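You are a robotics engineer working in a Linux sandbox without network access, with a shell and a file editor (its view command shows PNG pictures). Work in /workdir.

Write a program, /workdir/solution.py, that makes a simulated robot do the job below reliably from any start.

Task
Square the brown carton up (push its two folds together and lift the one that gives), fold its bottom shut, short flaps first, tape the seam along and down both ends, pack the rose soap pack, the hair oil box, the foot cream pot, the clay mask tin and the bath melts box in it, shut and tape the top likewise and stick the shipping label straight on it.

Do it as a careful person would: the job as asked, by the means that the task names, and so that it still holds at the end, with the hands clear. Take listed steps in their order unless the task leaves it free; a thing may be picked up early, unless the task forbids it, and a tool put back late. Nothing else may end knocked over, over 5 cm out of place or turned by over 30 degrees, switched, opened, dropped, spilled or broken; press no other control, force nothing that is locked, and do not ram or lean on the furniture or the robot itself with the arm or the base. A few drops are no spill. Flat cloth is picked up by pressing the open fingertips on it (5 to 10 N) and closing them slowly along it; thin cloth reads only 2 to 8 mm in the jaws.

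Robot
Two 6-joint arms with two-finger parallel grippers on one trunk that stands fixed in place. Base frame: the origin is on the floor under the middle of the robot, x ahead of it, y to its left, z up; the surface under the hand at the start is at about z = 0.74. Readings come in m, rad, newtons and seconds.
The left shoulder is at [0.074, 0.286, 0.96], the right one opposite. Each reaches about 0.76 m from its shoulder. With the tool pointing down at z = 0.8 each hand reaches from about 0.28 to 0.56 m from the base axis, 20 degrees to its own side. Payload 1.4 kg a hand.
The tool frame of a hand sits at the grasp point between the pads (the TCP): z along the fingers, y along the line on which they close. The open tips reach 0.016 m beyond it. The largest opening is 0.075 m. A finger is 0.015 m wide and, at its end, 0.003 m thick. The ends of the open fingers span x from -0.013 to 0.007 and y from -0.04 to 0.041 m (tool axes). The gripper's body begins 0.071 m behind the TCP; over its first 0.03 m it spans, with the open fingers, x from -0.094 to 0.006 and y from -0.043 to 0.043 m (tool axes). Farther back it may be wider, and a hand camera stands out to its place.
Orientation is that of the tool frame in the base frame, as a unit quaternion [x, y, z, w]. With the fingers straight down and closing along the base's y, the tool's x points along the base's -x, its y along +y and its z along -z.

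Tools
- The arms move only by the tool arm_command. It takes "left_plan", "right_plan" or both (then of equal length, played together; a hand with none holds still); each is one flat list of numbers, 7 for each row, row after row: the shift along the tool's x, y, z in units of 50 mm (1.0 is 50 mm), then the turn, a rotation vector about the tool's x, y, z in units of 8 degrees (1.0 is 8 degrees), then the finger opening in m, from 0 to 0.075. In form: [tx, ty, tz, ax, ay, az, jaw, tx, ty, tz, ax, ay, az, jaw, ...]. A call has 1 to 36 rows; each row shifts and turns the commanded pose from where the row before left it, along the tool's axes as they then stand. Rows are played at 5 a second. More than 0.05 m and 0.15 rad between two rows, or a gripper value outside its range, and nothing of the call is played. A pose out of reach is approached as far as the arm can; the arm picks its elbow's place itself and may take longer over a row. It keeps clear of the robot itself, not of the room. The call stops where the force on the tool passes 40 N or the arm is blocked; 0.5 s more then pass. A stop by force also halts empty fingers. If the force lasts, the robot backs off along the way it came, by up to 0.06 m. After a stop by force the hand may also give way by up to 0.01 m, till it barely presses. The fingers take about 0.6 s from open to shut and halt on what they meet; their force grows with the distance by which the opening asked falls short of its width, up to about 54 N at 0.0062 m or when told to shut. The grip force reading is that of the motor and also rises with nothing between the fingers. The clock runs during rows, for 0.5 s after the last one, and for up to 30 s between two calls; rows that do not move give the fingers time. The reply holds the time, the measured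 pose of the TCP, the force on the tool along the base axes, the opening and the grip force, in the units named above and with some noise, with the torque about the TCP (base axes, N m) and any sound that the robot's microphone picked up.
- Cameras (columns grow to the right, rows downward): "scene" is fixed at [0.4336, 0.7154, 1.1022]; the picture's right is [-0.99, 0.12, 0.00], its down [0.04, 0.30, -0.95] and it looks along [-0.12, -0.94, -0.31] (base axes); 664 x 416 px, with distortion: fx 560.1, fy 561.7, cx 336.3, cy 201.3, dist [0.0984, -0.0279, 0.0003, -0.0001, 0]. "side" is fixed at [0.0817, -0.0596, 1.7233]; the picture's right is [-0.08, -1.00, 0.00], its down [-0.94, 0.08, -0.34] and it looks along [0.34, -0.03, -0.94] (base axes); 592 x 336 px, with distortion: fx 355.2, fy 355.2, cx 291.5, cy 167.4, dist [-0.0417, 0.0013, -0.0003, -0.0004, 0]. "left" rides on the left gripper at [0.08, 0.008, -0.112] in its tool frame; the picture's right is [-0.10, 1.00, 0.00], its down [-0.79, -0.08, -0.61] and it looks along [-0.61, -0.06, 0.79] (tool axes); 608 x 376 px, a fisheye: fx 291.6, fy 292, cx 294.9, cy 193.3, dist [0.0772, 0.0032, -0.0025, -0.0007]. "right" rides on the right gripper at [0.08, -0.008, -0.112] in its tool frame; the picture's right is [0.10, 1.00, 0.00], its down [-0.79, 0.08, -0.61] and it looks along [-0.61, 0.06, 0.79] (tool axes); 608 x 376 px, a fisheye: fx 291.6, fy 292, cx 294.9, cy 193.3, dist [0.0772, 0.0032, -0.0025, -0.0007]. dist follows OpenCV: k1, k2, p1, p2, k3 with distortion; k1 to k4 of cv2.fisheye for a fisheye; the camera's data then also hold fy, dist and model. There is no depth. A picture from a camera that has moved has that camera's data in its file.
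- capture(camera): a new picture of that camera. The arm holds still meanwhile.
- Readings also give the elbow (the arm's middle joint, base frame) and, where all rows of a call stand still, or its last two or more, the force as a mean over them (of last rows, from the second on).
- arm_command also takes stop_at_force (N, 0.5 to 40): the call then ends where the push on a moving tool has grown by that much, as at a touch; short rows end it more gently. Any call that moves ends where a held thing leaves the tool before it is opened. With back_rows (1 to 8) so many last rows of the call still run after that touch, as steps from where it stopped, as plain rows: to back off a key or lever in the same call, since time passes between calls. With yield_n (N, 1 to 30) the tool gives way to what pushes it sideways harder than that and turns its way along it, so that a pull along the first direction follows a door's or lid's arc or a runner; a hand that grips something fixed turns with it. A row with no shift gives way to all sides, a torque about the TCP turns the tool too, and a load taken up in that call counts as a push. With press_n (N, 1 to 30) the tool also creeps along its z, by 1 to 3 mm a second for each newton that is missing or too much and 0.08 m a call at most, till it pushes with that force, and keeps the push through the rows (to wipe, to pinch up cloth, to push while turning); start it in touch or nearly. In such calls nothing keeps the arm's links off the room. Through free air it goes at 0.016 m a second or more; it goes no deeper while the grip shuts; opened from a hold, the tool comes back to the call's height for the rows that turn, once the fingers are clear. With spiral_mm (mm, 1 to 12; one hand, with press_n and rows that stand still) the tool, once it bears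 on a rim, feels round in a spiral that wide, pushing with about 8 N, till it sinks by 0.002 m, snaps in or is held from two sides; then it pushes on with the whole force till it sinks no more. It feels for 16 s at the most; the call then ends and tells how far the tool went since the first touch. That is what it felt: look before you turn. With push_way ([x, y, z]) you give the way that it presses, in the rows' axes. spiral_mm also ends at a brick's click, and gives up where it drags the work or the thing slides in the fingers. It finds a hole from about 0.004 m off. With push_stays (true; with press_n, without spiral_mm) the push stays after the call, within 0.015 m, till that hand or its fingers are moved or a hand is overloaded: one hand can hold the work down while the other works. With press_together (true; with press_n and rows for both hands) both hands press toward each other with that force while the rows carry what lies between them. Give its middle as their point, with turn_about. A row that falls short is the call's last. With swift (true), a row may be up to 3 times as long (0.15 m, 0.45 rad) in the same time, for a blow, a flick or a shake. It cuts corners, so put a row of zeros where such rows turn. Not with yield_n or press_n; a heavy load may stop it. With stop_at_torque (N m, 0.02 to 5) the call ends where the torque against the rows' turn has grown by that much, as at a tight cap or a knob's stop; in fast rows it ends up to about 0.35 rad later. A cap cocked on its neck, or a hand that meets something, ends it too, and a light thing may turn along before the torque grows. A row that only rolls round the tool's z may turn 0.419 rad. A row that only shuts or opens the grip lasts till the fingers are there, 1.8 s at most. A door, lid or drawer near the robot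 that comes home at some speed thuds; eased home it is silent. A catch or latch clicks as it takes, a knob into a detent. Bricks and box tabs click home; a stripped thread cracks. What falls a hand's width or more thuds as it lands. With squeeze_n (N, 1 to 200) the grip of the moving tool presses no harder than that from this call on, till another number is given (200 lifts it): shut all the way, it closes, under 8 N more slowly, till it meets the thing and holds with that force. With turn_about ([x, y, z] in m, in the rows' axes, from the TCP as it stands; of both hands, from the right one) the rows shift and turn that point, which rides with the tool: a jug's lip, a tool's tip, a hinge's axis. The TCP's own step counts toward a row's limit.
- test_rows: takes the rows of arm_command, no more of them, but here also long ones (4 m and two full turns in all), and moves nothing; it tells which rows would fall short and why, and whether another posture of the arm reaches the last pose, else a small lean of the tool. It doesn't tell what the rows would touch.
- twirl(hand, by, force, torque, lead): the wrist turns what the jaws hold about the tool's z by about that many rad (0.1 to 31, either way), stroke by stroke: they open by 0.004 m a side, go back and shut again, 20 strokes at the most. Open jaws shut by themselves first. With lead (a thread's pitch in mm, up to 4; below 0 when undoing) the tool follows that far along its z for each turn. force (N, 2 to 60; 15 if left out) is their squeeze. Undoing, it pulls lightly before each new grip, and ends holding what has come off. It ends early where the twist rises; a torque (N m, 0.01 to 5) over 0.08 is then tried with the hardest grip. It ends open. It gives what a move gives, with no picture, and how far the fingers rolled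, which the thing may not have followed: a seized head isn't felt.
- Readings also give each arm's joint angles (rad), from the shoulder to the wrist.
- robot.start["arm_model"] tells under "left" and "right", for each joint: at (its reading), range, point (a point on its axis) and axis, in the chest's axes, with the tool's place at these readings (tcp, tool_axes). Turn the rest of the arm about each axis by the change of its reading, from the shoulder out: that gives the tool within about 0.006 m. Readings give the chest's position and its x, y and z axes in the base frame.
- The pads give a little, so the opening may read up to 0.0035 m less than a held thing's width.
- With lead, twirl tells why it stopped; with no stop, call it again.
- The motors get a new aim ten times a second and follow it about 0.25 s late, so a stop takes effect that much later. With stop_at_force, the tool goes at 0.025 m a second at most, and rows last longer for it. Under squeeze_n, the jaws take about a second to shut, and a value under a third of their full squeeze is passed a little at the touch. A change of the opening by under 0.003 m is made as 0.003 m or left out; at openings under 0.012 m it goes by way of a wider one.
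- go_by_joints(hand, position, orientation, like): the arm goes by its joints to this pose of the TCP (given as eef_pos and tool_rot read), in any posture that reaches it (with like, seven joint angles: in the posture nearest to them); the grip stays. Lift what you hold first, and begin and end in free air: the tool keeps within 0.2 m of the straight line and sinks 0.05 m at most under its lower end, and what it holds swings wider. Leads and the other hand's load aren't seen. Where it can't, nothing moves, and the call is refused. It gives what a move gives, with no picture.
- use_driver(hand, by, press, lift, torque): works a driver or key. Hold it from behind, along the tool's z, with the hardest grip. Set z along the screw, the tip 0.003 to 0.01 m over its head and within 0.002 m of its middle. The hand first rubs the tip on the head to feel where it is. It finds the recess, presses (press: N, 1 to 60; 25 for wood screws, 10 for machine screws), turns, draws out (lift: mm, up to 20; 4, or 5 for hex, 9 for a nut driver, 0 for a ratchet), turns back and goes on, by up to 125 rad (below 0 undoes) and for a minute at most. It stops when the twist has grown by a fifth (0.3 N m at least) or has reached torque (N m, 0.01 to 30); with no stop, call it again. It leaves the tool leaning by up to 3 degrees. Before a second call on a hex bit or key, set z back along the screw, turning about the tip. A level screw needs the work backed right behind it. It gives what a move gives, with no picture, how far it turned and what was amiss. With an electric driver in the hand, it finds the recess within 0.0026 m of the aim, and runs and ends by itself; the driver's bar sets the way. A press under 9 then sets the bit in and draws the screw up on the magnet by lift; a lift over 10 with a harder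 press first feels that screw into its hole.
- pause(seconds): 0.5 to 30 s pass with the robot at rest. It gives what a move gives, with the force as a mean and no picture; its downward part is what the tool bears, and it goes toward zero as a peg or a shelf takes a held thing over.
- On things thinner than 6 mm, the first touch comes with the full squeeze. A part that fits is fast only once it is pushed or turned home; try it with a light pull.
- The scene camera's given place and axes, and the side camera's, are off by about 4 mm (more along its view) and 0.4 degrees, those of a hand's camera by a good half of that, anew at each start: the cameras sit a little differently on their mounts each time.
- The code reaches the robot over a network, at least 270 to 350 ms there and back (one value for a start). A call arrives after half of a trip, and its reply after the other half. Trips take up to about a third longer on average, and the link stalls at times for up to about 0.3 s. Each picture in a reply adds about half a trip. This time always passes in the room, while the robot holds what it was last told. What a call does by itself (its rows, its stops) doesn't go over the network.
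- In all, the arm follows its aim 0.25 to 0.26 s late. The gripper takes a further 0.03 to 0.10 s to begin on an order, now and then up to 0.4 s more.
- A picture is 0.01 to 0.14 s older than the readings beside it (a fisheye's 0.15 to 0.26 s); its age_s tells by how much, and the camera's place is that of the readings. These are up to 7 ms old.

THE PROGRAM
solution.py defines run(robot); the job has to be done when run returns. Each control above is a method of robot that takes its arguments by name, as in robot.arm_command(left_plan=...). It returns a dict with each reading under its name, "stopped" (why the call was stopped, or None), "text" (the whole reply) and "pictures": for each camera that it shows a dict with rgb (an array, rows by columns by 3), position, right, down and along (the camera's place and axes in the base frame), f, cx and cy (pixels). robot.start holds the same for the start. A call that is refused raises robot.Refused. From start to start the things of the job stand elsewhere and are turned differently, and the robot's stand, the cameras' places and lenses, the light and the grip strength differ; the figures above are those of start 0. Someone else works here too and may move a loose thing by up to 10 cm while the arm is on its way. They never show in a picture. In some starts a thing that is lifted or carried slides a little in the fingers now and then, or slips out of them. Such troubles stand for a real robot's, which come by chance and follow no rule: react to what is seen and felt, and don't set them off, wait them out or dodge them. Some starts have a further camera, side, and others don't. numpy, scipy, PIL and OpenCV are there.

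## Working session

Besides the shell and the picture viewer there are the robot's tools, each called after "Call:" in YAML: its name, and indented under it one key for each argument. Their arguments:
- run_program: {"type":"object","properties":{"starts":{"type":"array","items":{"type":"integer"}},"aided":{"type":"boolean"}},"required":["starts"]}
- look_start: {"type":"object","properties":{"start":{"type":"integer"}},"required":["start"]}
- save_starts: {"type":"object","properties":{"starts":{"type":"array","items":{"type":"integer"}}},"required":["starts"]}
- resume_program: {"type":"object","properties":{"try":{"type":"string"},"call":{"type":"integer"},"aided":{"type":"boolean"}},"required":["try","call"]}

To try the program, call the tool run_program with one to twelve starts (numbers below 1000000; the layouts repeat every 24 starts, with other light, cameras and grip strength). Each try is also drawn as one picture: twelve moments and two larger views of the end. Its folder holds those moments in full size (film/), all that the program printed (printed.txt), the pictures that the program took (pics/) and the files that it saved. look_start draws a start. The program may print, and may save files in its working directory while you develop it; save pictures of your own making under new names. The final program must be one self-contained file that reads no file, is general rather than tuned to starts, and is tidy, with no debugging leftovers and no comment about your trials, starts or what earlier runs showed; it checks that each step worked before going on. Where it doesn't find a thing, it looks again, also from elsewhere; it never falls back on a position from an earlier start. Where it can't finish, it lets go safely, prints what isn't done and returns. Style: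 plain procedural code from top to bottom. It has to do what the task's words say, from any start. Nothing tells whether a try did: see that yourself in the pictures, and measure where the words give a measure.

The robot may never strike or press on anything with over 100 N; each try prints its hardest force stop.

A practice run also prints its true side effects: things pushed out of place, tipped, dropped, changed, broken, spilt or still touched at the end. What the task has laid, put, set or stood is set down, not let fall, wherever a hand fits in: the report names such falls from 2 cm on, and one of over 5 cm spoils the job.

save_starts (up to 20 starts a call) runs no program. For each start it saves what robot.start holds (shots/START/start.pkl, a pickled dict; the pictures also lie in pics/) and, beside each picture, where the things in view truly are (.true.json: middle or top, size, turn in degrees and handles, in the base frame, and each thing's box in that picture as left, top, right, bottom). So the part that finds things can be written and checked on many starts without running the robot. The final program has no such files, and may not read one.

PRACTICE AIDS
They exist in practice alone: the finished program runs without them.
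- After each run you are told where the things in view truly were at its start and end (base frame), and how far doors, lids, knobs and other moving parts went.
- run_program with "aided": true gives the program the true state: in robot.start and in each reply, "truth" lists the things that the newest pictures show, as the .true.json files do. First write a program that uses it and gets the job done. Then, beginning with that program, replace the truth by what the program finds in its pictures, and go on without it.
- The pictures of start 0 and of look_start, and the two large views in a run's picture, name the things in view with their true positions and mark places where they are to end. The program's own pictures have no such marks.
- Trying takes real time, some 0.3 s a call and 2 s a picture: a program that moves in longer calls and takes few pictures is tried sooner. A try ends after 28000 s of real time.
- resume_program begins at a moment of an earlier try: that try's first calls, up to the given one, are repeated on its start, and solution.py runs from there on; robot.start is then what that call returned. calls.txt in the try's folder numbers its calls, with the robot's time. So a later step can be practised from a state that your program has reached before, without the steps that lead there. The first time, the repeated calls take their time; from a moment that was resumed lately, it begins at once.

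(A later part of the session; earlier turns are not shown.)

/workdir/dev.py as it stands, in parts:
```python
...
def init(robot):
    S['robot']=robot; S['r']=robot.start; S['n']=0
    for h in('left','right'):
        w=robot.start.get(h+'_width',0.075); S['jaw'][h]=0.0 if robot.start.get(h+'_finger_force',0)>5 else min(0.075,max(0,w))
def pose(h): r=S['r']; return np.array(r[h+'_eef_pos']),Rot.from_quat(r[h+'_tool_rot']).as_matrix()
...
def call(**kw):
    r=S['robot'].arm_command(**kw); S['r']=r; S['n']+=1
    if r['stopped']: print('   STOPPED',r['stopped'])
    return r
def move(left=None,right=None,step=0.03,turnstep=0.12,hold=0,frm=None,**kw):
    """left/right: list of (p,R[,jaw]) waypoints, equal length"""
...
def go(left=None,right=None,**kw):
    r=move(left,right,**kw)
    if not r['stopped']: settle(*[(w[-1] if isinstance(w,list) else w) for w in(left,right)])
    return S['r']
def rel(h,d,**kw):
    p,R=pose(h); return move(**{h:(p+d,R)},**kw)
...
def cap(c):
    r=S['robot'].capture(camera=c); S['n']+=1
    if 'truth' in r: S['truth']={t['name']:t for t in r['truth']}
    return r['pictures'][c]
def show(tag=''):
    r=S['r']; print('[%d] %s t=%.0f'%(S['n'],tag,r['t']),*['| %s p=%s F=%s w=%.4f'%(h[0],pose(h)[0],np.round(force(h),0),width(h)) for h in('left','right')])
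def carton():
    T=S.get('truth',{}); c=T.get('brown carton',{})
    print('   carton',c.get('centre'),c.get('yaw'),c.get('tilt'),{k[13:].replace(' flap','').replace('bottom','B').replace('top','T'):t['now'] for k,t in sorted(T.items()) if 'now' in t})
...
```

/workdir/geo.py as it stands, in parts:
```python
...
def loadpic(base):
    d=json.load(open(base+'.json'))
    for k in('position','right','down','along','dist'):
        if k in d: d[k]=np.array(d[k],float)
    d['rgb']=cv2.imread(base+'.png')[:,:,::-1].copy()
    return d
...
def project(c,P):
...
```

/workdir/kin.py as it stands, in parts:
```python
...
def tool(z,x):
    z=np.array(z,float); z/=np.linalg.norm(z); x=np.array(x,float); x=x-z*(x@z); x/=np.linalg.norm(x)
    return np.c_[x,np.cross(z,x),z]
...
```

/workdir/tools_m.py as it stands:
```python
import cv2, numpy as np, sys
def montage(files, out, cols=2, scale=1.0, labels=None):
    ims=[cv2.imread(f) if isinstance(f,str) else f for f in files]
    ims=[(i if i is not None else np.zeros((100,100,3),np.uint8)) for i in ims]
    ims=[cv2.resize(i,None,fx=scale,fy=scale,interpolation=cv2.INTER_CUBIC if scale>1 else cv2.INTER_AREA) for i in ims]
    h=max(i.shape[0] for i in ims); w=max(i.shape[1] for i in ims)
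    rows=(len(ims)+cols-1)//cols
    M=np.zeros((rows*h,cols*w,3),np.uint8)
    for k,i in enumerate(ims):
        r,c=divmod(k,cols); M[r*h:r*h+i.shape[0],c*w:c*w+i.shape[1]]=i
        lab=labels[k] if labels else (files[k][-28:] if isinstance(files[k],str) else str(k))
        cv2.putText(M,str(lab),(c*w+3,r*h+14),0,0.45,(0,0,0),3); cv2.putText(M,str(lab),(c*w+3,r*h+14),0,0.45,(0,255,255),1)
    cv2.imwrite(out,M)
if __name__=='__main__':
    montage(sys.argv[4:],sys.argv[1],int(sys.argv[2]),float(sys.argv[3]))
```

View /workdir/tmp/m1.png

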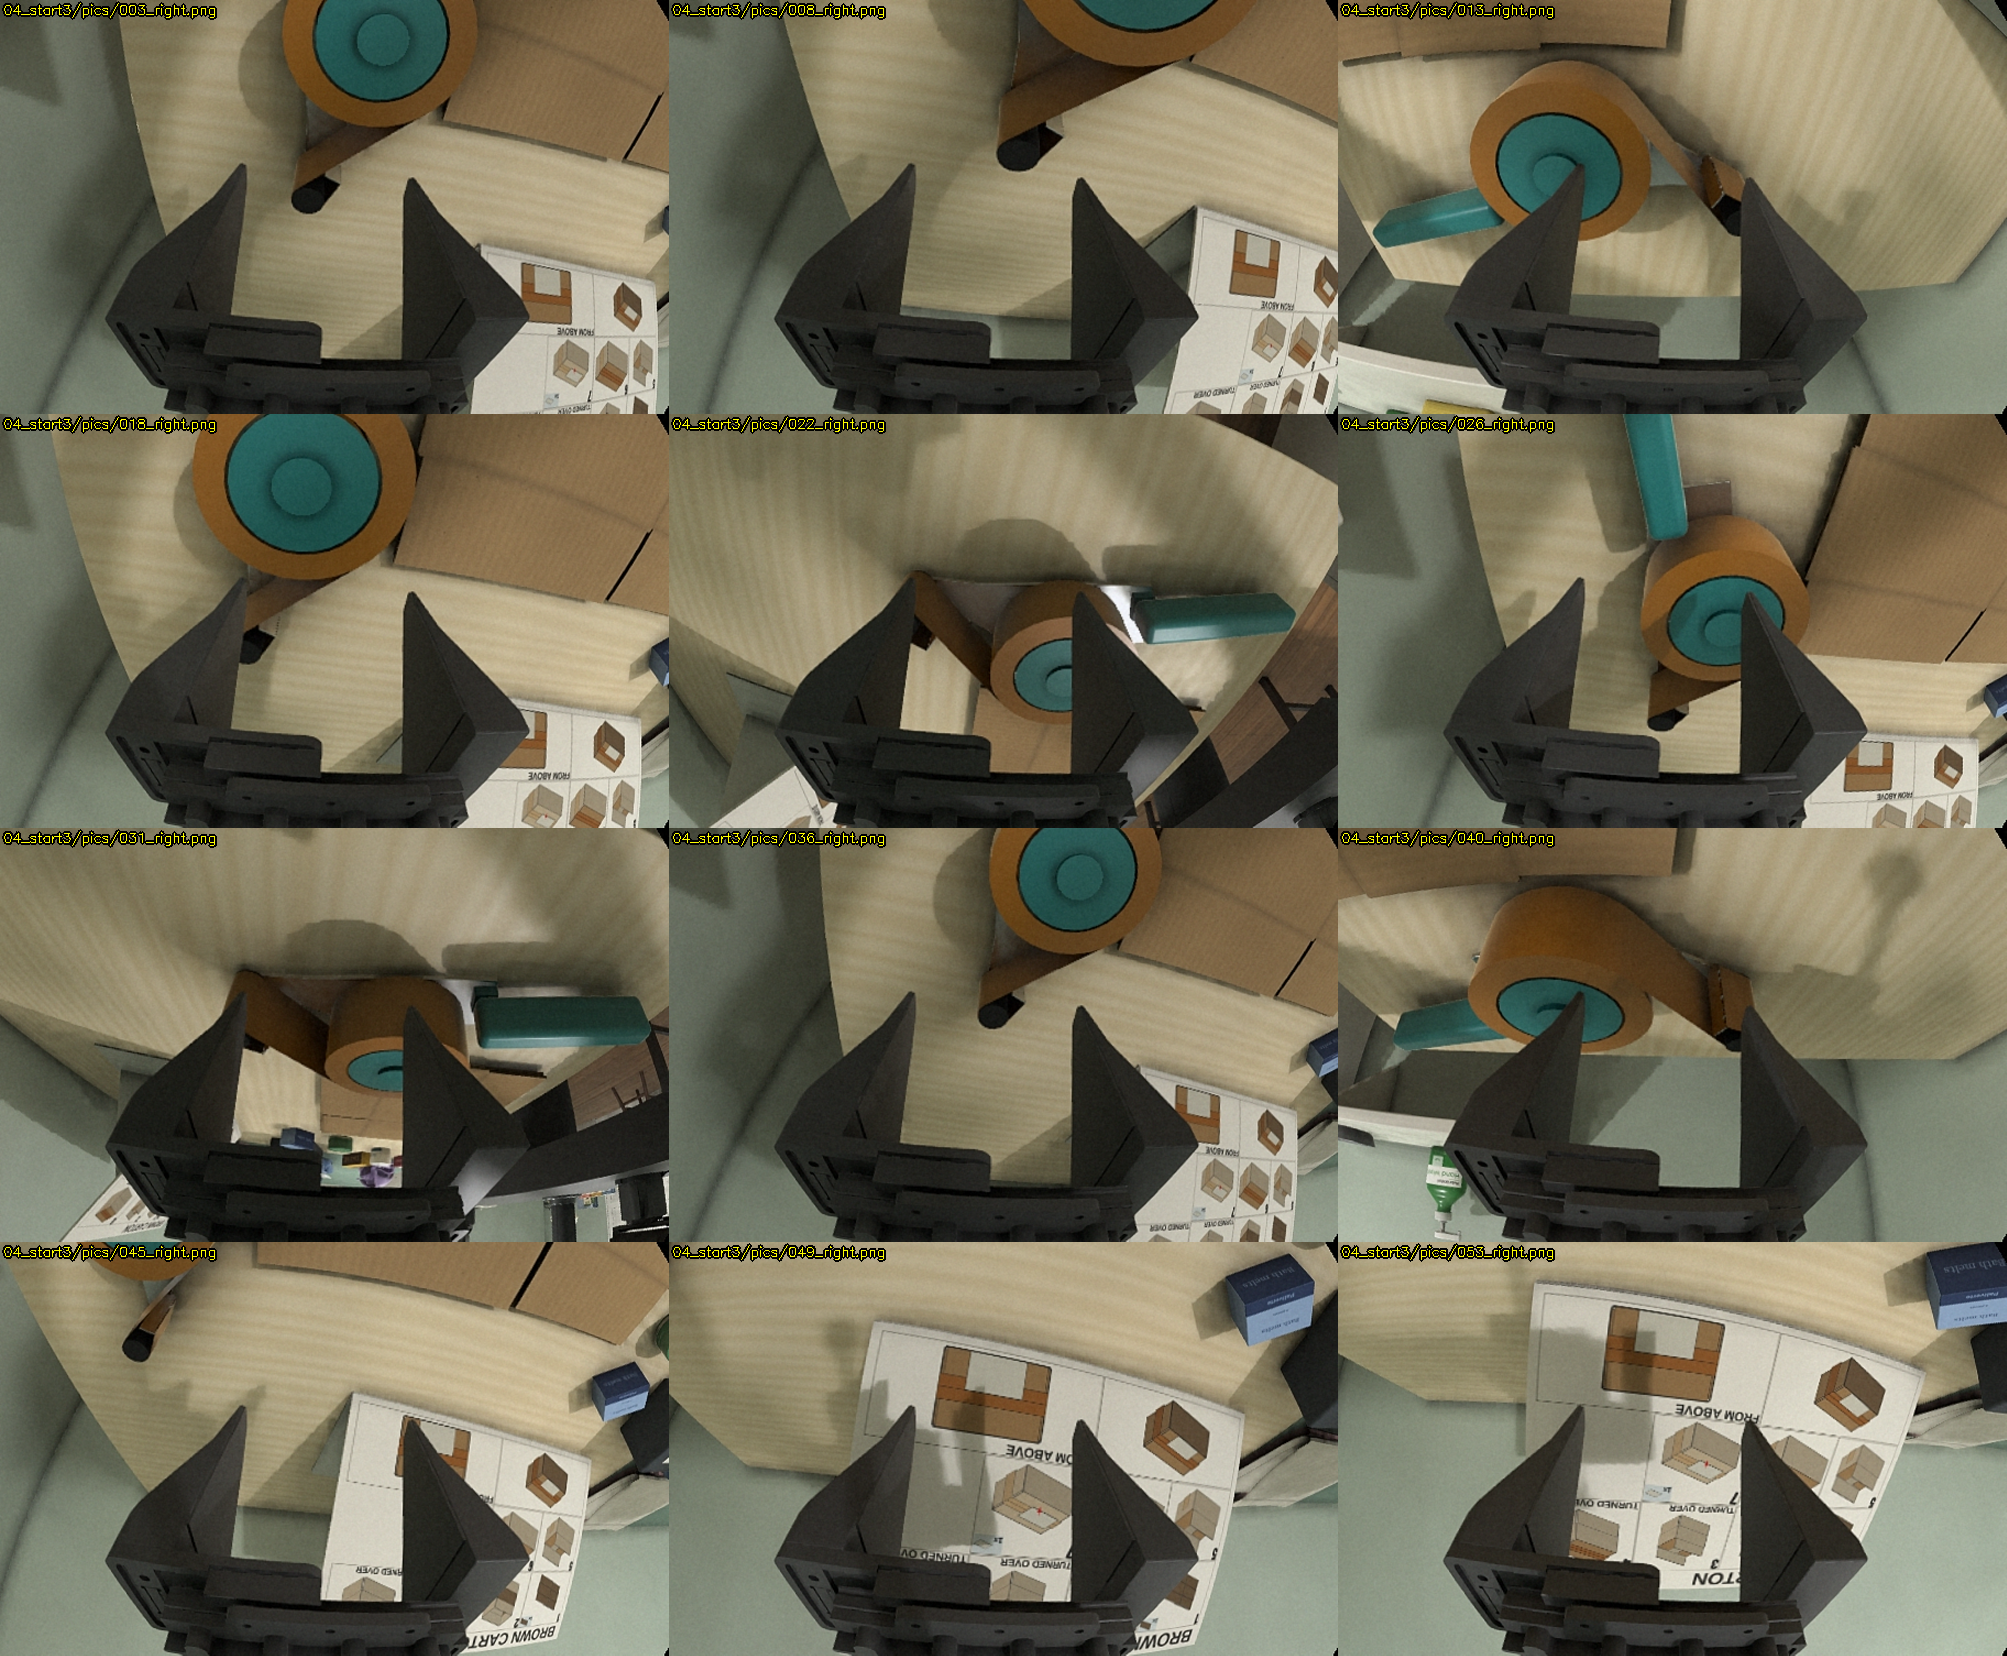

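```bash
cd /workdir; python3 - <<'E'
import cv2
from tools_m import montage
R='runs/004_start3/pics/'
def crop(f,x,y,w=130,h=110,s=4): return cv2.resize(cv2.convertScaleAbs(cv2.imread(f)[max(0,y-h//2):y+h//2,max(0,x-w//2):x+w//2],alpha=1.5),None,fx=s,fy=s,interpolation=cv2.INTER_CUBIC)
ims=[crop(R+'003_right.png',295,160),crop(R+'008_right.png',330,115),crop(R+'013_right.png',340,170),crop(R+'040_right.png',350,155),crop(R+'045_right.png',135,70),crop(R+'022_right.png',240,180),
crop('shots/4/pics/000_scene.png',600,370),crop('shots/12/pics/000_scene.png',600,330),crop('shots/0/pics/000_scene.png',230,175)]
montage(ims,'tmp/m1.png',3,1)
a=cv2.rotate(cv2.imread(R+'053_right.png')[20:280,160:560],cv2.ROTATE_180)
b=cv2.imread('shots/4/pics/000_scene.png')[40:310,400:664]
montage([a,b],'tmp/m2.png',2,2.4)
E
```

```text
(no output)
```

View /workdir/tmp/m1.png

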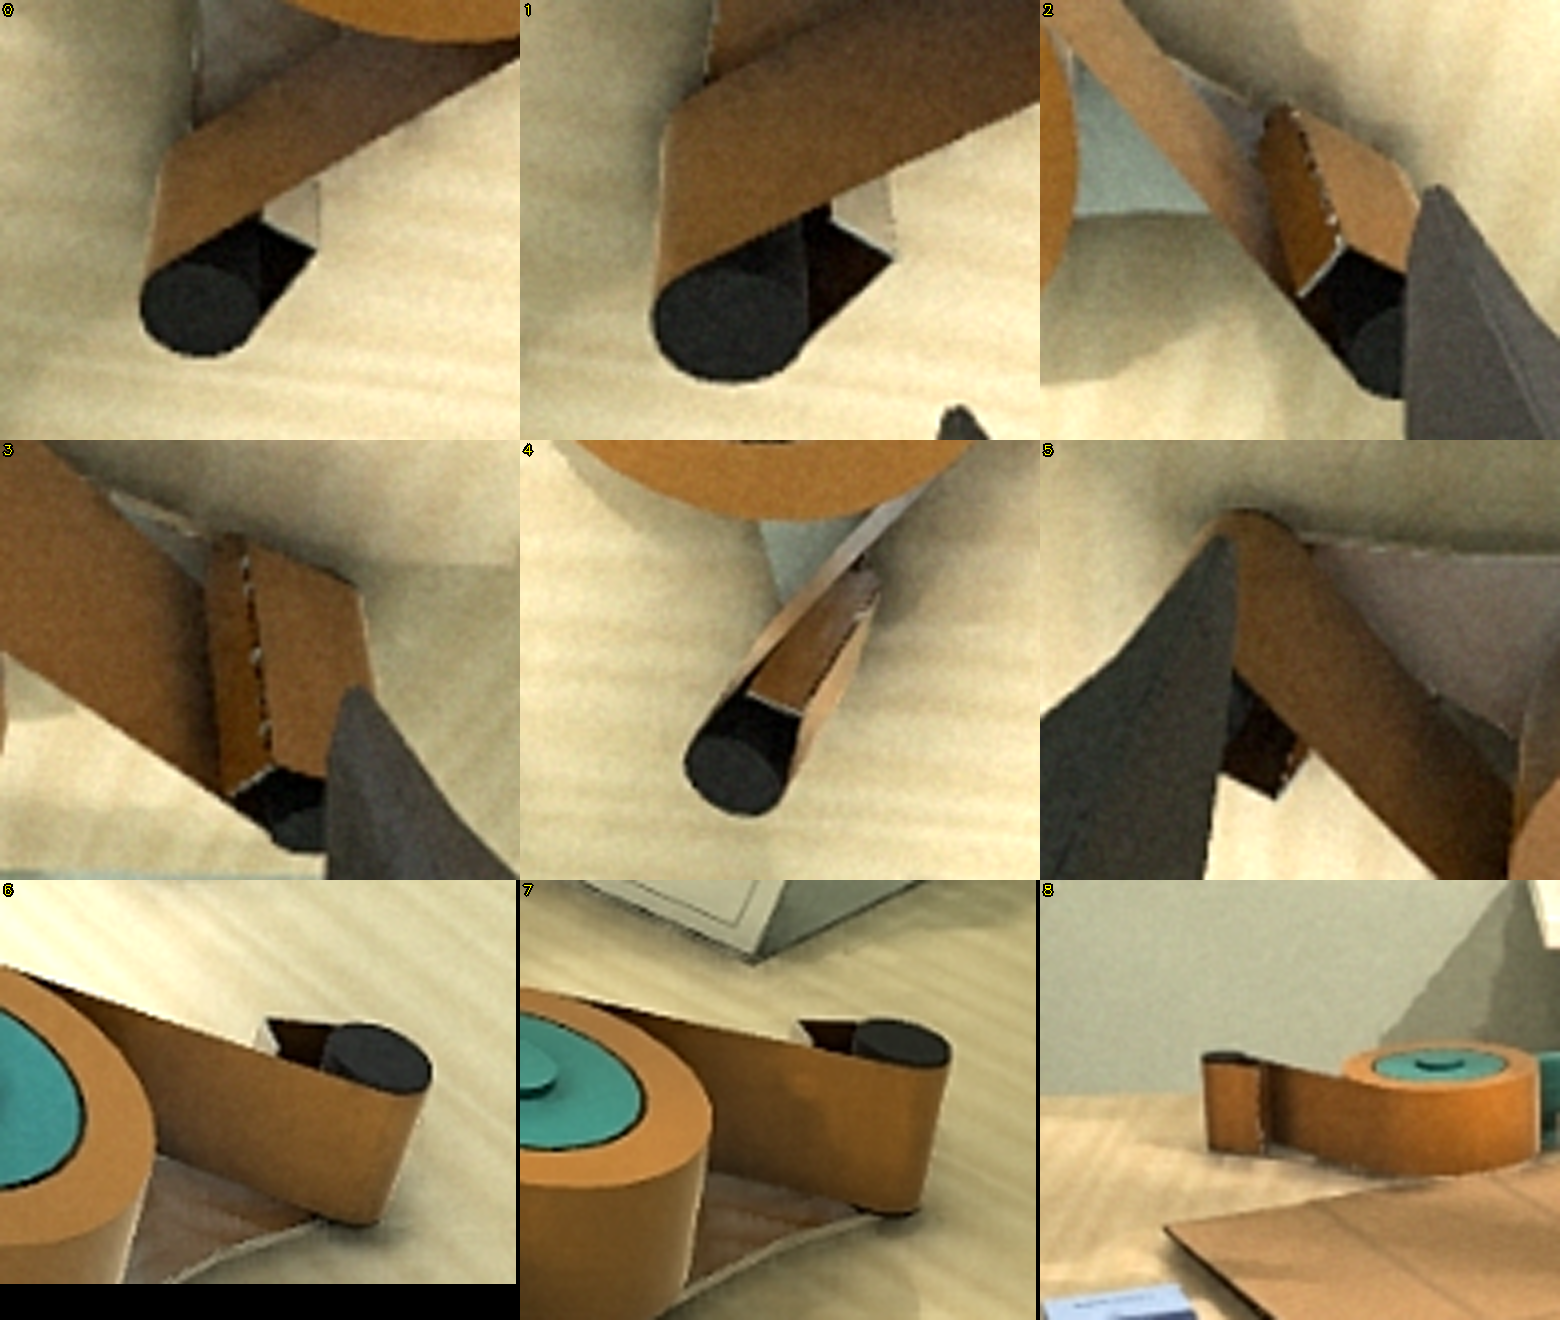

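View /workdir/tmp/m2.png

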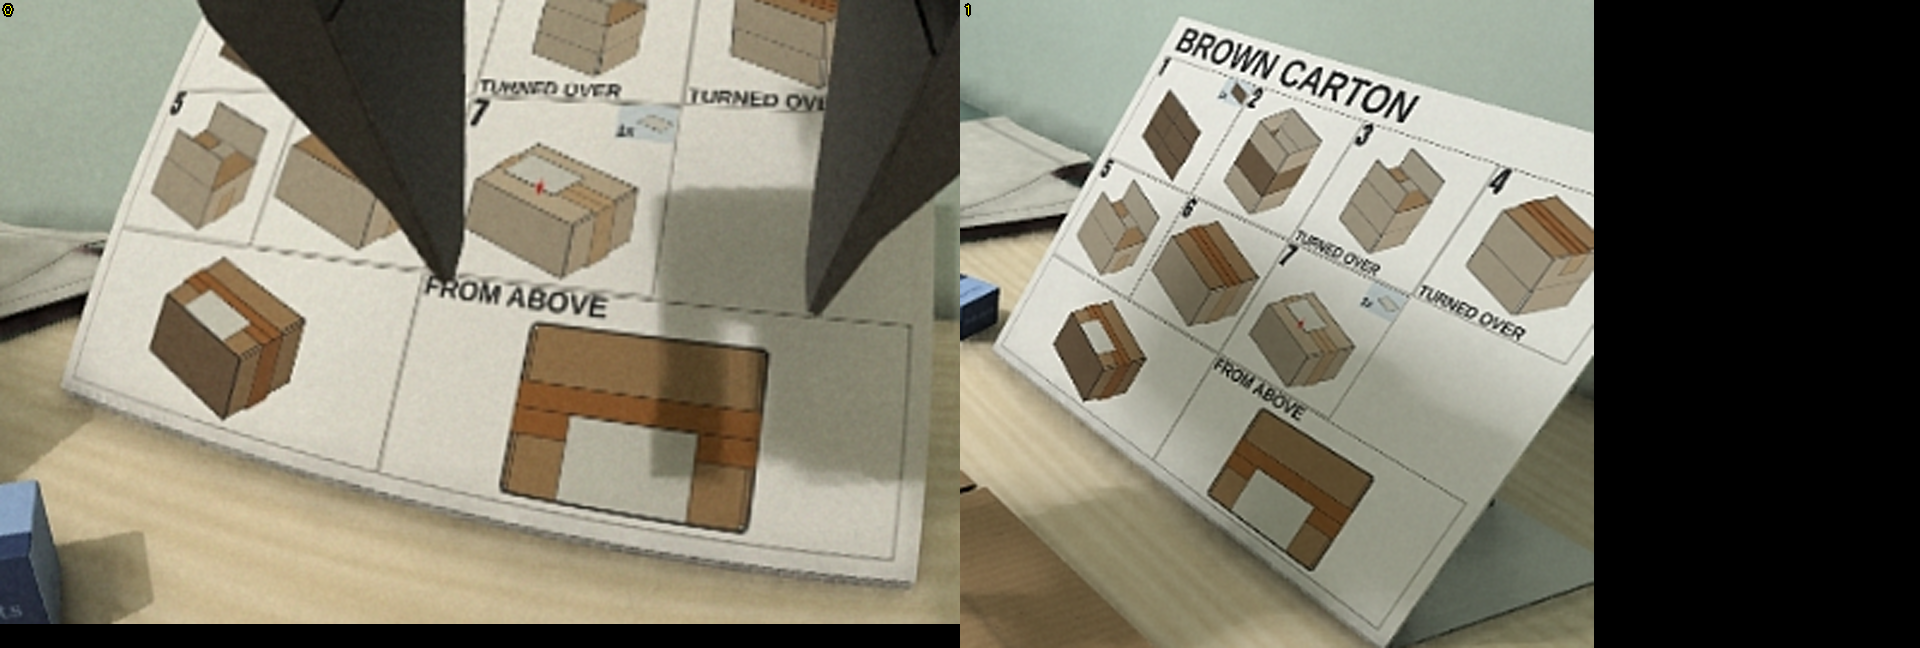

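```bash
cd /workdir; cat > solution.py <<'E'
import sys; sys.path.insert(0,'/workdir')
from dev import *
def run(robot):
    init(robot)
    X=0.375
    RL=tool([0.15,-0.7,-1],[-1,0,0]); RR=tool([0,0.25,-1],[-1,0,0])
    tl=np.array([X,0.012,0.744]); tr=np.array([X,-0.372,0.744])
    L=lambda t:(t-0.016*RL[:,2],RL,0.0); Rr=lambda t:(t-0.016*RR[:,2],RR,0.0)
    go(left=L(tl+[0,0,0.14]),right=Rr(tr+[0,0,0.12])); show()
    go(left=L(tl+[0,0,0.02]),right=Rr(tr+[0,0,0.02])); show()
    move(left=L(tl-[0,0,0.015]),stop_at_force=3); show('touch L')
    move(right=Rr(tr-[0,0,0.015]),stop_at_force=3); show('touch R')
    cap('left');cap('right');cap('scene')
    rel('left',[0,-0.008,0.002]); rel('right',[0,0,0.002]); show()
    for k in range(5):
        rel('right',[0,0.005,0]); show('push')
    cap('side'); carton()
    p0=pose('right')[0]
    for th in (5,10,20,30,45,60,75,90,100):
        t=np.radians(th)
        move(right=(p0+[0,0.15*(1-np.cos(t)),0.15*np.sin(t)*0.93],RR),step=0.01); show('th %d'%th); cap('side'); carton()
    cap('scene')
    rel('right',[0,-0.08,0.0],step=0.01); show(); cap('side'); carton()
    rel('right',[0,-0.05,0.05],step=0.01); show(); cap('side'); carton()
    robot.pause(seconds=10); cap('side'); carton(); cap('scene')
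E
```

```text
(no output)
```

Call:
run_program:
  starts: [3]
  aided: true

```text
start 3: the program ran to its end; ended at 57 s after 44 calls; force stops 0; side effects: none; picture: runs/005_start3/film.png
truly, at the start (base frame, m): brown carton middle [0.375, -0.105, 0.742], turned -90.0 degrees; rose soap pack middle [0.257, 0.204, 0.754], turned 66.0 degrees; brown carton inside top [0.333, -0.105, 0.818], turned -90.0 degrees; hair oil box middle [0.394, 0.24, 0.757], turned -119.0 degrees; foot cream pot middle [0.347, 0.14, 0.759], turned 87.0 degrees; clay mask tin middle [0.451, 0.057, 0.754], turned 37.0 degrees; bath melts box middle [0.544, 0.042, 0.758], turned -46.0 degrees; shipping label middle [0.522, 0.182, 0.815], turned -78.0 degrees; purple face cloth middle [0.302, 0.435, 0.768], its own corners [[0.325, 0.547, 0.743], [0.36, 0.43, 0.745], [0.268, 0.32, 0.743], [0.366, 0.452, 0.786]], 21% lying open; brown carton left bottom flap middle [0.293, -0.075, 0.748], turned to 0.0 degrees (shut 90.0, open 0.0); brown carton front bottom flap middle [0.289, -0.105, 0.742], turned to 0.0 degrees (shut 90.0, open 0.0); brown carton left wall middle [0.375, -0.075, 0.748], turned to 2.0 degrees (shut 90.0, open 0.0); brown carton back bottom flap middle [0.289, -0.255, 0.751], turned to 0.0 degrees (shut 90.0, open 0.0); brown carton left top flap middle [0.457, -0.075, 0.748], turned to 0.0 degrees (shut 90.0, open 0.0); brown carton back wall middle [0.375, -0.255, 0.751], turned to 178.0 degrees (shut 90.0, open 0.0); brown carton front top flap middle [0.461, -0.105, 0.742], turned to 0.0 degrees (shut 90.0, open 0.0)
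truly, at the end (base frame, m): brown carton middle [0.375, -0.105, 0.742], turned -90.0 degrees; rose soap pack middle [0.257, 0.204, 0.754], turned 66.0 degrees; brown carton inside top [0.333, -0.105, 0.818], turned -90.0 degrees; hair oil box middle [0.394, 0.24, 0.757], turned -119.0 degrees; foot cream pot middle [0.347, 0.14, 0.759], turned 87.0 degrees; clay mask tin middle [0.451, 0.057, 0.754], turned 37.0 degrees; bath melts box middle [0.544, 0.042, 0.758], turned -46.0 degrees; shipping label middle [0.522, 0.182, 0.815], turned -78.0 degrees; brown carton left wall middle [0.375, -0.075, 0.748], turned to 2.0 degrees (shut 90.0, open 0.0); brown carton left top flap middle [0.457, -0.075, 0.748], turned to 0.0 degrees (shut 90.0, open 0.0); brown carton left bottom flap middle [0.293, -0.075, 0.748], turned to 0.0 degrees (shut 90.0, open 0.0); brown carton front top flap middle [0.461, -0.105, 0.742], turned to 0.0 degrees (shut 90.0, open 0.0); brown carton front bottom flap middle [0.289, -0.105, 0.742], turned to 0.0 degrees (shut 90.0, open 0.0); brown carton back wall middle [0.375, -0.255, 0.751], turned to 178.0 degrees (shut 90.0, open 0.0); brown carton back bottom flap middle [0.289, -0.255, 0.751], turned to 0.0 degrees (shut 90.0, open 0.0); brown carton back top flap middle [0.461, -0.255, 0.751], turned to 0.0 degrees (shut 90.0, open 0.0)
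truly, parts that move: brown carton left bottom flap turns from 90 (shut) to 0 (open) degrees: 0 at the start, 0 to 0 on the way, 0 at the end; brown carton front bottom flap turns from 90 (shut) to 0 (open) degrees: 0 at the start, 0 to 0 on the way, 0 at the end; brown carton left wall turns from 90 (shut) to 0 (open) degrees: 2 at the start, 2 to 2 on the way, 2 at the end; brown carton back bottom flap turns from 90 (shut) to 0 (open) degrees: 0 at the start, 0 to 0 on the way, 0 at the end; brown carton left top flap turns from 90 (shut) to 0 (open) degrees: 0 at the start, 0 to 0 on the way, 0 at the end; brown carton back wall turns from 90 (shut) to 0 (open) degrees: 178 at the start, 178 to 178 on the way, 178 at the end; brown carton front top flap turns from 90 (shut) to 0 (open) degrees: 0 at the start, 0 to 0 on the way, 0 at the end; brown carton back top flap turns from 90 (shut) to 0 (open) degrees: 0 at the start, 0 to 0 on the way, 0 at the end
5 0.013 0.766] F=[-1.  1.  0.] w=0.0000 | r p=[ 0.369 -0.325  0.848] F=[ 0. -1. -2.] w=0.0000
   carton [0.375, -0.105, 0.742] -90.0 0 {'back B': 0.0, 'back wall': 178.0, 'left B': 0.0, 'left T': 0.0, 'left wall': 2.0, 'right B': -0.0, 'right wall': 2.0}
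[27] th 45 t=30 | l p=[0.375 0.013 0.766] F=[-1.  1. -1.] w=0.0000 | r p=[ 0.368 -0.303  0.879] F=[-0.  0. -2.] w=0.0000
   carton [0.375, -0.105, 0.742] -90.0 0 {'back wall': 178.0, 'front B': 0.0, 'front T': 0.0, 'left B': 0.0, 'left T': 0.0, 'left wall': 2.0, 'right B': -0.0, 'right wall': 2.0}
[29] th 60 t=32 | l p=[0.375 0.013 0.766] F=[-1.  0.  0.] w=0.0000 | r p=[ 0.37  -0.272  0.9  ] F=[ 1. -1. -2.] w=0.0000
   carton [0.375, -0.105, 0.742] -90.0 0 {'back B': 0.0, 'back wall': 178.0, 'front B': 0.0, 'front T': 0.0, 'left B': 0.0, 'left T': 0.0, 'left wall': 2.0, 'right wall': 2.0}
[31] th 75 t=34 | l p=[0.375 0.013 0.766] F=[-0.  1. -0.] w=0.0000 | r p=[ 0.369 -0.236  0.915] F=[ 1. -0. -2.] w=0.0000
   carton [0.375, -0.105, 0.742] -90.0 0 {'back B': 0.0, 'back wall': 178.0, 'front B': 0.0, 'front T': 0.0, 'left B': 0.0, 'left T': 0.0, 'left wall': 2.0, 'right wall': 2.0}
[33] th 90 t=36 | l p=[0.376 0.013 0.766] F=[-0.  0.  0.] w=0.0000 | r p=[ 0.372 -0.195  0.923] F=[-4. -1. -1.] w=0.0000
   carton [0.375, -0.105, 0.742] -90.0 0 {'back B': 0.0, 'back wall': 178.0, 'front B': 0.0, 'front T': 0.0, 'left B': 0.0, 'left T': 0.0, 'left wall': 2.0, 'right wall': 2.0}
[35] th 100 t=38 | l p=[0.376 0.013 0.766] F=[ 0. -0.  0.] w=0.0000 | r p=[ 0.368 -0.171  0.918] F=[0. 0. 1.] w=0.0000
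   carton [0.375, -0.105, 0.742] -90.0 0 {'back B': 0.0, 'back wall': 178.0, 'front B': 0.0, 'front T': 0.0, 'left B': 0.0, 'left T': 0.0, 'left wall': 2.0, 'right wall': 2.0}
[38]  t=42 | l p=[0.376 0.013 0.766] F=[-1.  1.  0.] w=0.0000 | r p=[ 0.369 -0.25   0.915] F=[ 1. -0. -1.] w=0.0000
   carton [0.375, -0.105, 0.742] -90.0 0 {'back B': 0.0, 'back wall': 178.0, 'front B': 0.0, 'front T': 0.0, 'left B': 0.0, 'left T': 0.0, 'left wall': 2.0, 'right wall': 2.0}
[40]  t=45 | l p=[0.376 0.013 0.766] F=[-0.  0.  0.] w=0.0000 | r p=[ 0.369 -0.301  0.966] F=[-2.  0. -1.] w=0.0000
   carton [0.375, -0.105, 0.742] -90.0 0 {'back B': 0.0, 'back wall': 178.0, 'front B': 0.0, 'front T': 0.0, 'left B': 0.0, 'left T': 0.0, 'left wall': 2.0, 'right wall': 2.0}
   carton [0.375, -0.105, 0.742] -90.0 0 {'back B': 0.0, 'back wall': 178.0, 'front B': 0.0, 'front T': 0.0, 'left B': 0.0, 'left T': 0.0, 'left wall': 2.0, 'right wall': 2.0}
```

```bash
cd /workdir; head -22 runs/005_start3/printed.txt | cut -c1-200; cat runs/005_start3/calls.txt | sed -n 5,14p
```

```text
[2]  t=5 | l p=[0.374 0.021 0.897] F=[-3.  3.  0.] w=0.0000 | r p=[ 0.375 -0.376  0.879] F=[ 1. -1. -0.] w=0.0000
[5]  t=9 | l p=[0.374 0.021 0.776] F=[ 2. -0. -2.] w=0.0000 | r p=[ 0.37  -0.371  0.779] F=[0. 0. 5.] w=0.0000
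   STOPPED stopped in row 2 (left hand): the force on the tool changed by as much as was asked; the commanded pose now lies on the row's line, as far along as the tool got
[6] touch L t=10 | l p=[0.373 0.022 0.762] F=[ 2. -0. -3.] w=0.0000 | r p=[ 0.37 -0.37  0.78] F=[ 0. -0. -0.] w=0.0000
   STOPPED stopped in row 1 (right hand): the force on the tool changed by as much as was asked; the commanded pose now lies on the row's line, as far along as the tool got
[7] touch R t=12 | l p=[0.374 0.022 0.762] F=[ 1. -0.  0.] w=0.0000 | r p=[ 0.369 -0.369  0.778] F=[ 2.  0. -2.] w=0.0000
[12]  t=15 | l p=[0.375 0.013 0.765] F=[-2.  1. -1.] w=0.0000 | r p=[ 0.37  -0.369  0.78 ] F=[ 3. -1. -1.] w=0.0000
[13] push t=16 | l p=[0.375 0.013 0.765] F=[-2.  2. -0.] w=0.0000 | r p=[ 0.369 -0.365  0.78 ] F=[ 3. -1. -1.] w=0.0000
[14] push t=17 | l p=[0.375 0.013 0.765] F=[-2.  1. -0.] w=0.0000 | r p=[ 0.368 -0.36   0.779] F=[ 3. -2. -2.] w=0.0000
[15] push t=18 | l p=[0.375 0.013 0.765] F=[-1.  2. -0.] w=0.0000 | r p=[ 0.369 -0.355  0.779] F=[ 4. -1. -2.] w=0.0000
[16] push t=20 | l p=[0.375 0.013 0.765] F=[-1.  2.  1.] w=0.0000 | r p=[ 0.369 -0.352  0.78 ] F=[ 4. -2. -1.] w=0.0000
[17] push t=20 | l p=[0.375 0.013 0.765] F=[-1.  0.  1.] w=0.0000 | r p=[ 0.369 -0.346  0.78 ] F=[ 3. -1. -2.] w=0.0000
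   carton [0.375, -0.105, 0.742] -90.0 0 {'back B': 0.0, 'back wall': 178.0, 'left B': 0.0, 'left T': 0.0, 'left wall': 2.0, 'right B': -0.0, 'right wall': 2.0}
[19] th 5 t=22 | l p=[0.375 0.013 0.765] F=[-1.  0. -1.] w=0.0000 | r p=[ 0.37  -0.344  0.793] F=[ 3. -2. -1.] w=0.0000
   carton [0.375, -0.105, 0.742] -90.0 0 {'back B': 0.0, 'back wall': 178.0, 'left B': 0.0, 'left T': 0.0, 'left wall': 2.0, 'right B': -0.0, 'right wall': 2.0}
[21] th 10 t=24 | l p=[0.375 0.013 0.766] F=[-1. -0.  0.] w=0.0000 | r p=[ 0.372 -0.345  0.802] F=[ 1. -0. -2.] w=0.0000
   carton [0.375, -0.105, 0.742] -90.0 0 {'back B': 0.0, 'back wall': 178.0, 'left B': 0.0, 'left T': 0.0, 'left wall': 2.0, 'right B': -0.0, 'right wall': 2.0}
[23] th 20 t=26 | l p=[0.375 0.013 0.766] F=[-0.  0.  0.] w=0.0000 | r p=[ 0.369 -0.338  0.826] F=[-1. -1. -2.] w=0.0000
   carton [0.375, -0.105, 0.742] -90.0 0 {'back B': 0.0, 'back wall': 178.0, 'left B': 0.0, 'left T': 0.0, 'left wall': 2.0, 'right B': -0.0, 'right wall': 2.0}
[25] th 30 t=28 | l p=[0.375 0.013 0.766] F=[-1.  1.  0.] w=0.0000 | r p=[ 0.369 -0.325  0.848] F=[ 0. -1. -2.] w=0.0000
   carton [0.375, -0.105, 0.742] -90.0 0 {'back B': 0.0, 'back wall': 178.0, 'left B': 0.0, 'left T': 0.0, 'left wall': 2.0, 'right B': -0.0, 'right wall': 2.0}
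[27] th 45 t=30 | l p=[0.375 0.013 0.766] F=[-1.  1. -1.] w=0.0000 | r p=[ 0.368 -0.303  0.879] F=[-0.  0. -2.] w=0.0000
5 8.7 s arm_command
6 10.5 s arm_command
7 11.9 s arm_command
8 12.2 s capture
9 12.7 s capture
10 13.2 s capture
11 14.4 s arm_command
12 15.4 s arm_command
13 16.4 s arm_command
14 17.4 s arm_command
```

```bash
cd /workdir; pip list 2>/dev/null | tail -20 | tr '\n' ';' | tr -s ' '; cat > model.py <<'E'
import numpy as np, cv2, json
from geo import *
def truth(s,folder=None):
    T={}
    for c in ['scene','side','left','right']:
        try: d=json.load(open('shots/%d/pics/000_%s.true.json'%(s,c)))
        except: continue
        for t in d['things']: T[t['name']]=t
    if 'brown carton' not in T:
        t=T['brown carton inside']; a=np.radians(t['yaw']); T['brown carton']=dict(centre=[t['top'][0]-0.042*np.sin(a),t['top'][1]+0.042*np.cos(a),0.742],yaw=t['yaw'])
    return T
def flat_edges(c,yaw):
    a=np.radians(yaw); u=np.array([np.cos(a),np.sin(a),0]); v=np.array([-u[1],u[0],0]); c=np.array([c[0],c[1],0])
    P=lambda s,t,z:c+s*u+t*v+[0,0,z]
    zl=lambda s:0.7475+(s+0.105)/0.15*0.005 if s<0.045 else 0.7525
    poly=[(-0.105,-0.119),(0.042,-0.119),(0.045,-0.046),(0.048,-0.123),(0.255,-0.123),(0.255,0.123),(0.048,0.123),(0.045,0.046),(0.042,0.119),(-0.105,0.119)]
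    pts=[P(s,t,zl(s)) for s,t in poly]
    return [(pts[i],pts[(i+1)%len(pts)]) for i in range(len(pts))]
def box_edges(c,size,yaw,round_=False):
    a=np.radians(yaw); u=np.array([np.cos(a),np.sin(a),0]); v=np.array([-u[1],u[0],0]); c=np.array(c)
    if round_: pts=[c+size[0]/2*(np.cos(t)*u+np.sin(t)*v)+[0,0,size[2]/2] for t in np.linspace(0,2*np.pi,13)[:-1]]
    else: pts=[c+i*size[0]/2*u+j*size[1]/2*v+[0,0,size[2]/2] for i,j in((1,1),(1,-1),(-1,-1),(-1,1))]
    return [(pts[i],pts[(i+1)%len(pts)]) for i in range(len(pts))]
def all_edges(T):
    E=flat_edges(T['brown carton']['centre'],T['brown carton']['yaw'])
    for n in ['rose soap pack','hair oil box','foot cream pot','clay mask tin','bath melts box','shipping label']:
        if n in T: E+=box_edges(T[n]['centre'],T[n]['size'],T[n]['yaw'],n[:4] in('foot','clay'))
    return E
def draw(c,E,im=None,col=(0,0,255),s=1):
    if im is None: im=cv2.resize(c['rgb'][:,:,::-1],None,fx=s,fy=s,interpolation=cv2.INTER_CUBIC)
    for a,b in E:
        P=np.linspace(a,b,8)
        if ((P-c['position'])@c['along']).min()<0.01: continue
        uv=(project(c,P)+0.5)*s-0.5
        cv2.polylines(im,[np.round(uv*8).astype(np.int32)],False,col,1,cv2.LINE_AA,3)
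    return im
E
python3 - <<'E'
from model import *
from tools_m import montage
ims=[]
for s,c in [(0,'right'),(0,'left'),(0,'scene'),(1,'right'),(2,'right'),(2,'left'),(4,'right'),(5,'right'),(5,'scene')]:
    ims.append(draw(loadpic('shots/%d/pics/000_%s'%(s,c)),all_edges(truth(s))))
montage(ims,'tmp/m1.png',3,0.9)
E
```

```text
(no output)
```

View /workdir/tmp/m1.png

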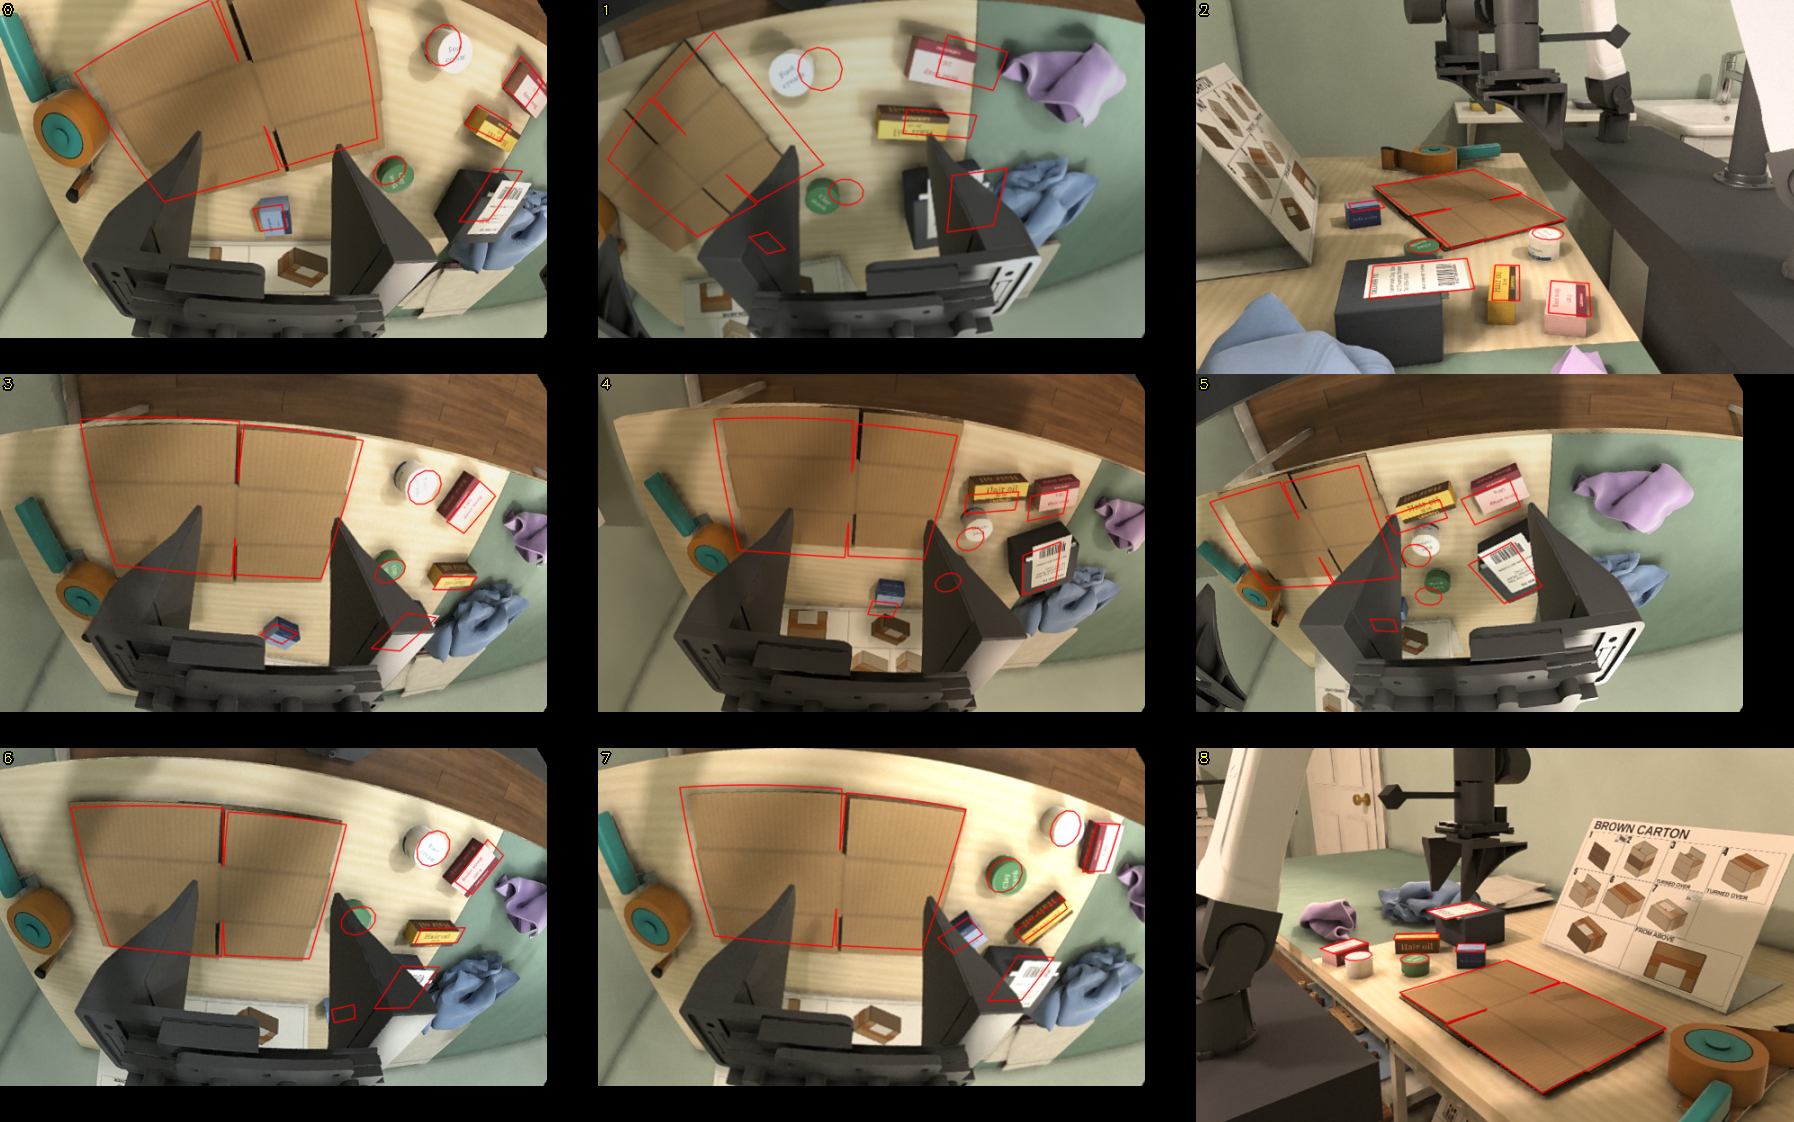

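```bash
cd /workdir; cat >> dev.py <<'E'
import builtins
def print(*a):
    with open('log.txt','a') as f: builtins.print(*a,file=f)
E
sed -i "s/print('   STOPPED',r\['stopped'\])/print('   STOPPED',r['stopped'][:90])/" dev.py
sed -i 's/stop_at_force=3/stop_at_force=9/g' solution.py
cat > last.sh <<'E'
#!/bin/bash
ls -d /workdir/runs/* | sort | tail -${1:-1} | head -1
E
chmod +x last.sh
```

```text
(no output)
```

Call:
run_program:
  starts: [3]
  aided: true

```text
start 3: the program ran to its end; ended at 59 s after 45 calls; force stops 0; side effects: none; picture: runs/006_start3/film.png
truly, at the start (base frame, m): brown carton middle [0.375, -0.105, 0.742], turned -90.0 degrees; rose soap pack middle [0.257, 0.204, 0.754], turned 66.0 degrees; brown carton inside top [0.333, -0.105, 0.818], turned -90.0 degrees; hair oil box middle [0.394, 0.24, 0.757], turned -119.0 degrees; foot cream pot middle [0.347, 0.14, 0.759], turned 87.0 degrees; clay mask tin middle [0.451, 0.057, 0.754], turned 37.0 degrees; bath melts box middle [0.544, 0.042, 0.758], turned -46.0 degrees; shipping label middle [0.522, 0.182, 0.815], turned -78.0 degrees; purple face cloth middle [0.302, 0.435, 0.768], its own corners [[0.325, 0.547, 0.743], [0.36, 0.43, 0.745], [0.268, 0.32, 0.743], [0.366, 0.452, 0.786]], 21% lying open; brown carton left bottom flap middle [0.293, -0.075, 0.748], turned to 0.0 degrees (shut 90.0, open 0.0); brown carton front bottom flap middle [0.289, -0.105, 0.742], turned to 0.0 degrees (shut 90.0, open 0.0); brown carton left wall middle [0.375, -0.075, 0.748], turned to 2.0 degrees (shut 90.0, open 0.0); brown carton back bottom flap middle [0.289, -0.255, 0.751], turned to 0.0 degrees (shut 90.0, open 0.0); brown carton left top flap middle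 [0.457, -0.075, 0.748], turned to 0.0 degrees (shut 90.0, open 0.0); brown carton back wall middle [0.375, -0.255, 0.751], turned to 178.0 degrees (shut 90.0, open 0.0); brown carton front top flap middle [0.461, -0.105, 0.742], turned to 0.0 degrees (shut 90.0, open 0.0)
truly, at the end (base frame, m): brown carton middle [0.375, -0.105, 0.742], turned -90.0 degrees; rose soap pack middle [0.257, 0.204, 0.754], turned 66.0 degrees; brown carton inside top [0.333, -0.105, 0.818], turned -90.0 degrees; hair oil box middle [0.394, 0.24, 0.757], turned -119.0 degrees; foot cream pot middle [0.347, 0.14, 0.759], turned 87.0 degrees; clay mask tin middle [0.451, 0.057, 0.754], turned 37.0 degrees; bath melts box middle [0.544, 0.042, 0.758], turned -46.0 degrees; shipping label middle [0.522, 0.182, 0.815], turned -78.0 degrees; brown carton left wall middle [0.375, -0.075, 0.748], turned to 2.0 degrees (shut 90.0, open 0.0); brown carton left bottom flap middle [0.293, -0.075, 0.748], turned to 0.0 degrees (shut 90.0, open 0.0); brown carton left top flap middle [0.457, -0.075, 0.748], turned to 0.0 degrees (shut 90.0, open 0.0); brown carton front bottom flap middle [0.289, -0.105, 0.742], turned to 0.0 degrees (shut 90.0, open 0.0); brown carton front top flap middle [0.461, -0.105, 0.742], turned to 0.0 degrees (shut 90.0, open 0.0); brown carton back wall middle [0.375, -0.255, 0.751], turned to 178.0 degrees (shut 90.0, open 0.0); brown carton back bottom flap middle [0.289, -0.255, 0.751], turned to 0.0 degrees (shut 90.0, open 0.0); brown carton back top flap middle [0.461, -0.255, 0.751], turned to 0.0 degrees (shut 90.0, open 0.0)
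truly, parts that move: brown carton left bottom flap turns from 90 (shut) to 0 (open) degrees: 0 at the start, 0 to 0 on the way, 0 at the end; brown carton front bottom flap turns from 90 (shut) to 0 (open) degrees: 0 at the start, 0 to 0 on the way, 0 at the end; brown carton left wall turns from 90 (shut) to 0 (open) degrees: 2 at the start, 2 to 2 on the way, 2 at the end; brown carton back bottom flap turns from 90 (shut) to 0 (open) degrees: 0 at the start, 0 to 0 on the way, 0 at the end; brown carton left top flap turns from 90 (shut) to 0 (open) degrees: 0 at the start, 0 to 0 on the way, 0 at the end; brown carton back wall turns from 90 (shut) to 0 (open) degrees: 178 at the start, 178 to 178 on the way, 178 at the end; brown carton front top flap turns from 90 (shut) to 0 (open) degrees: 0 at the start, 0 to 0 on the way, 0 at the end; brown carton back top flap turns from 90 (shut) to 0 (open) degrees: 0 at the start, 0 to 0 on the way, 0 at the end
```

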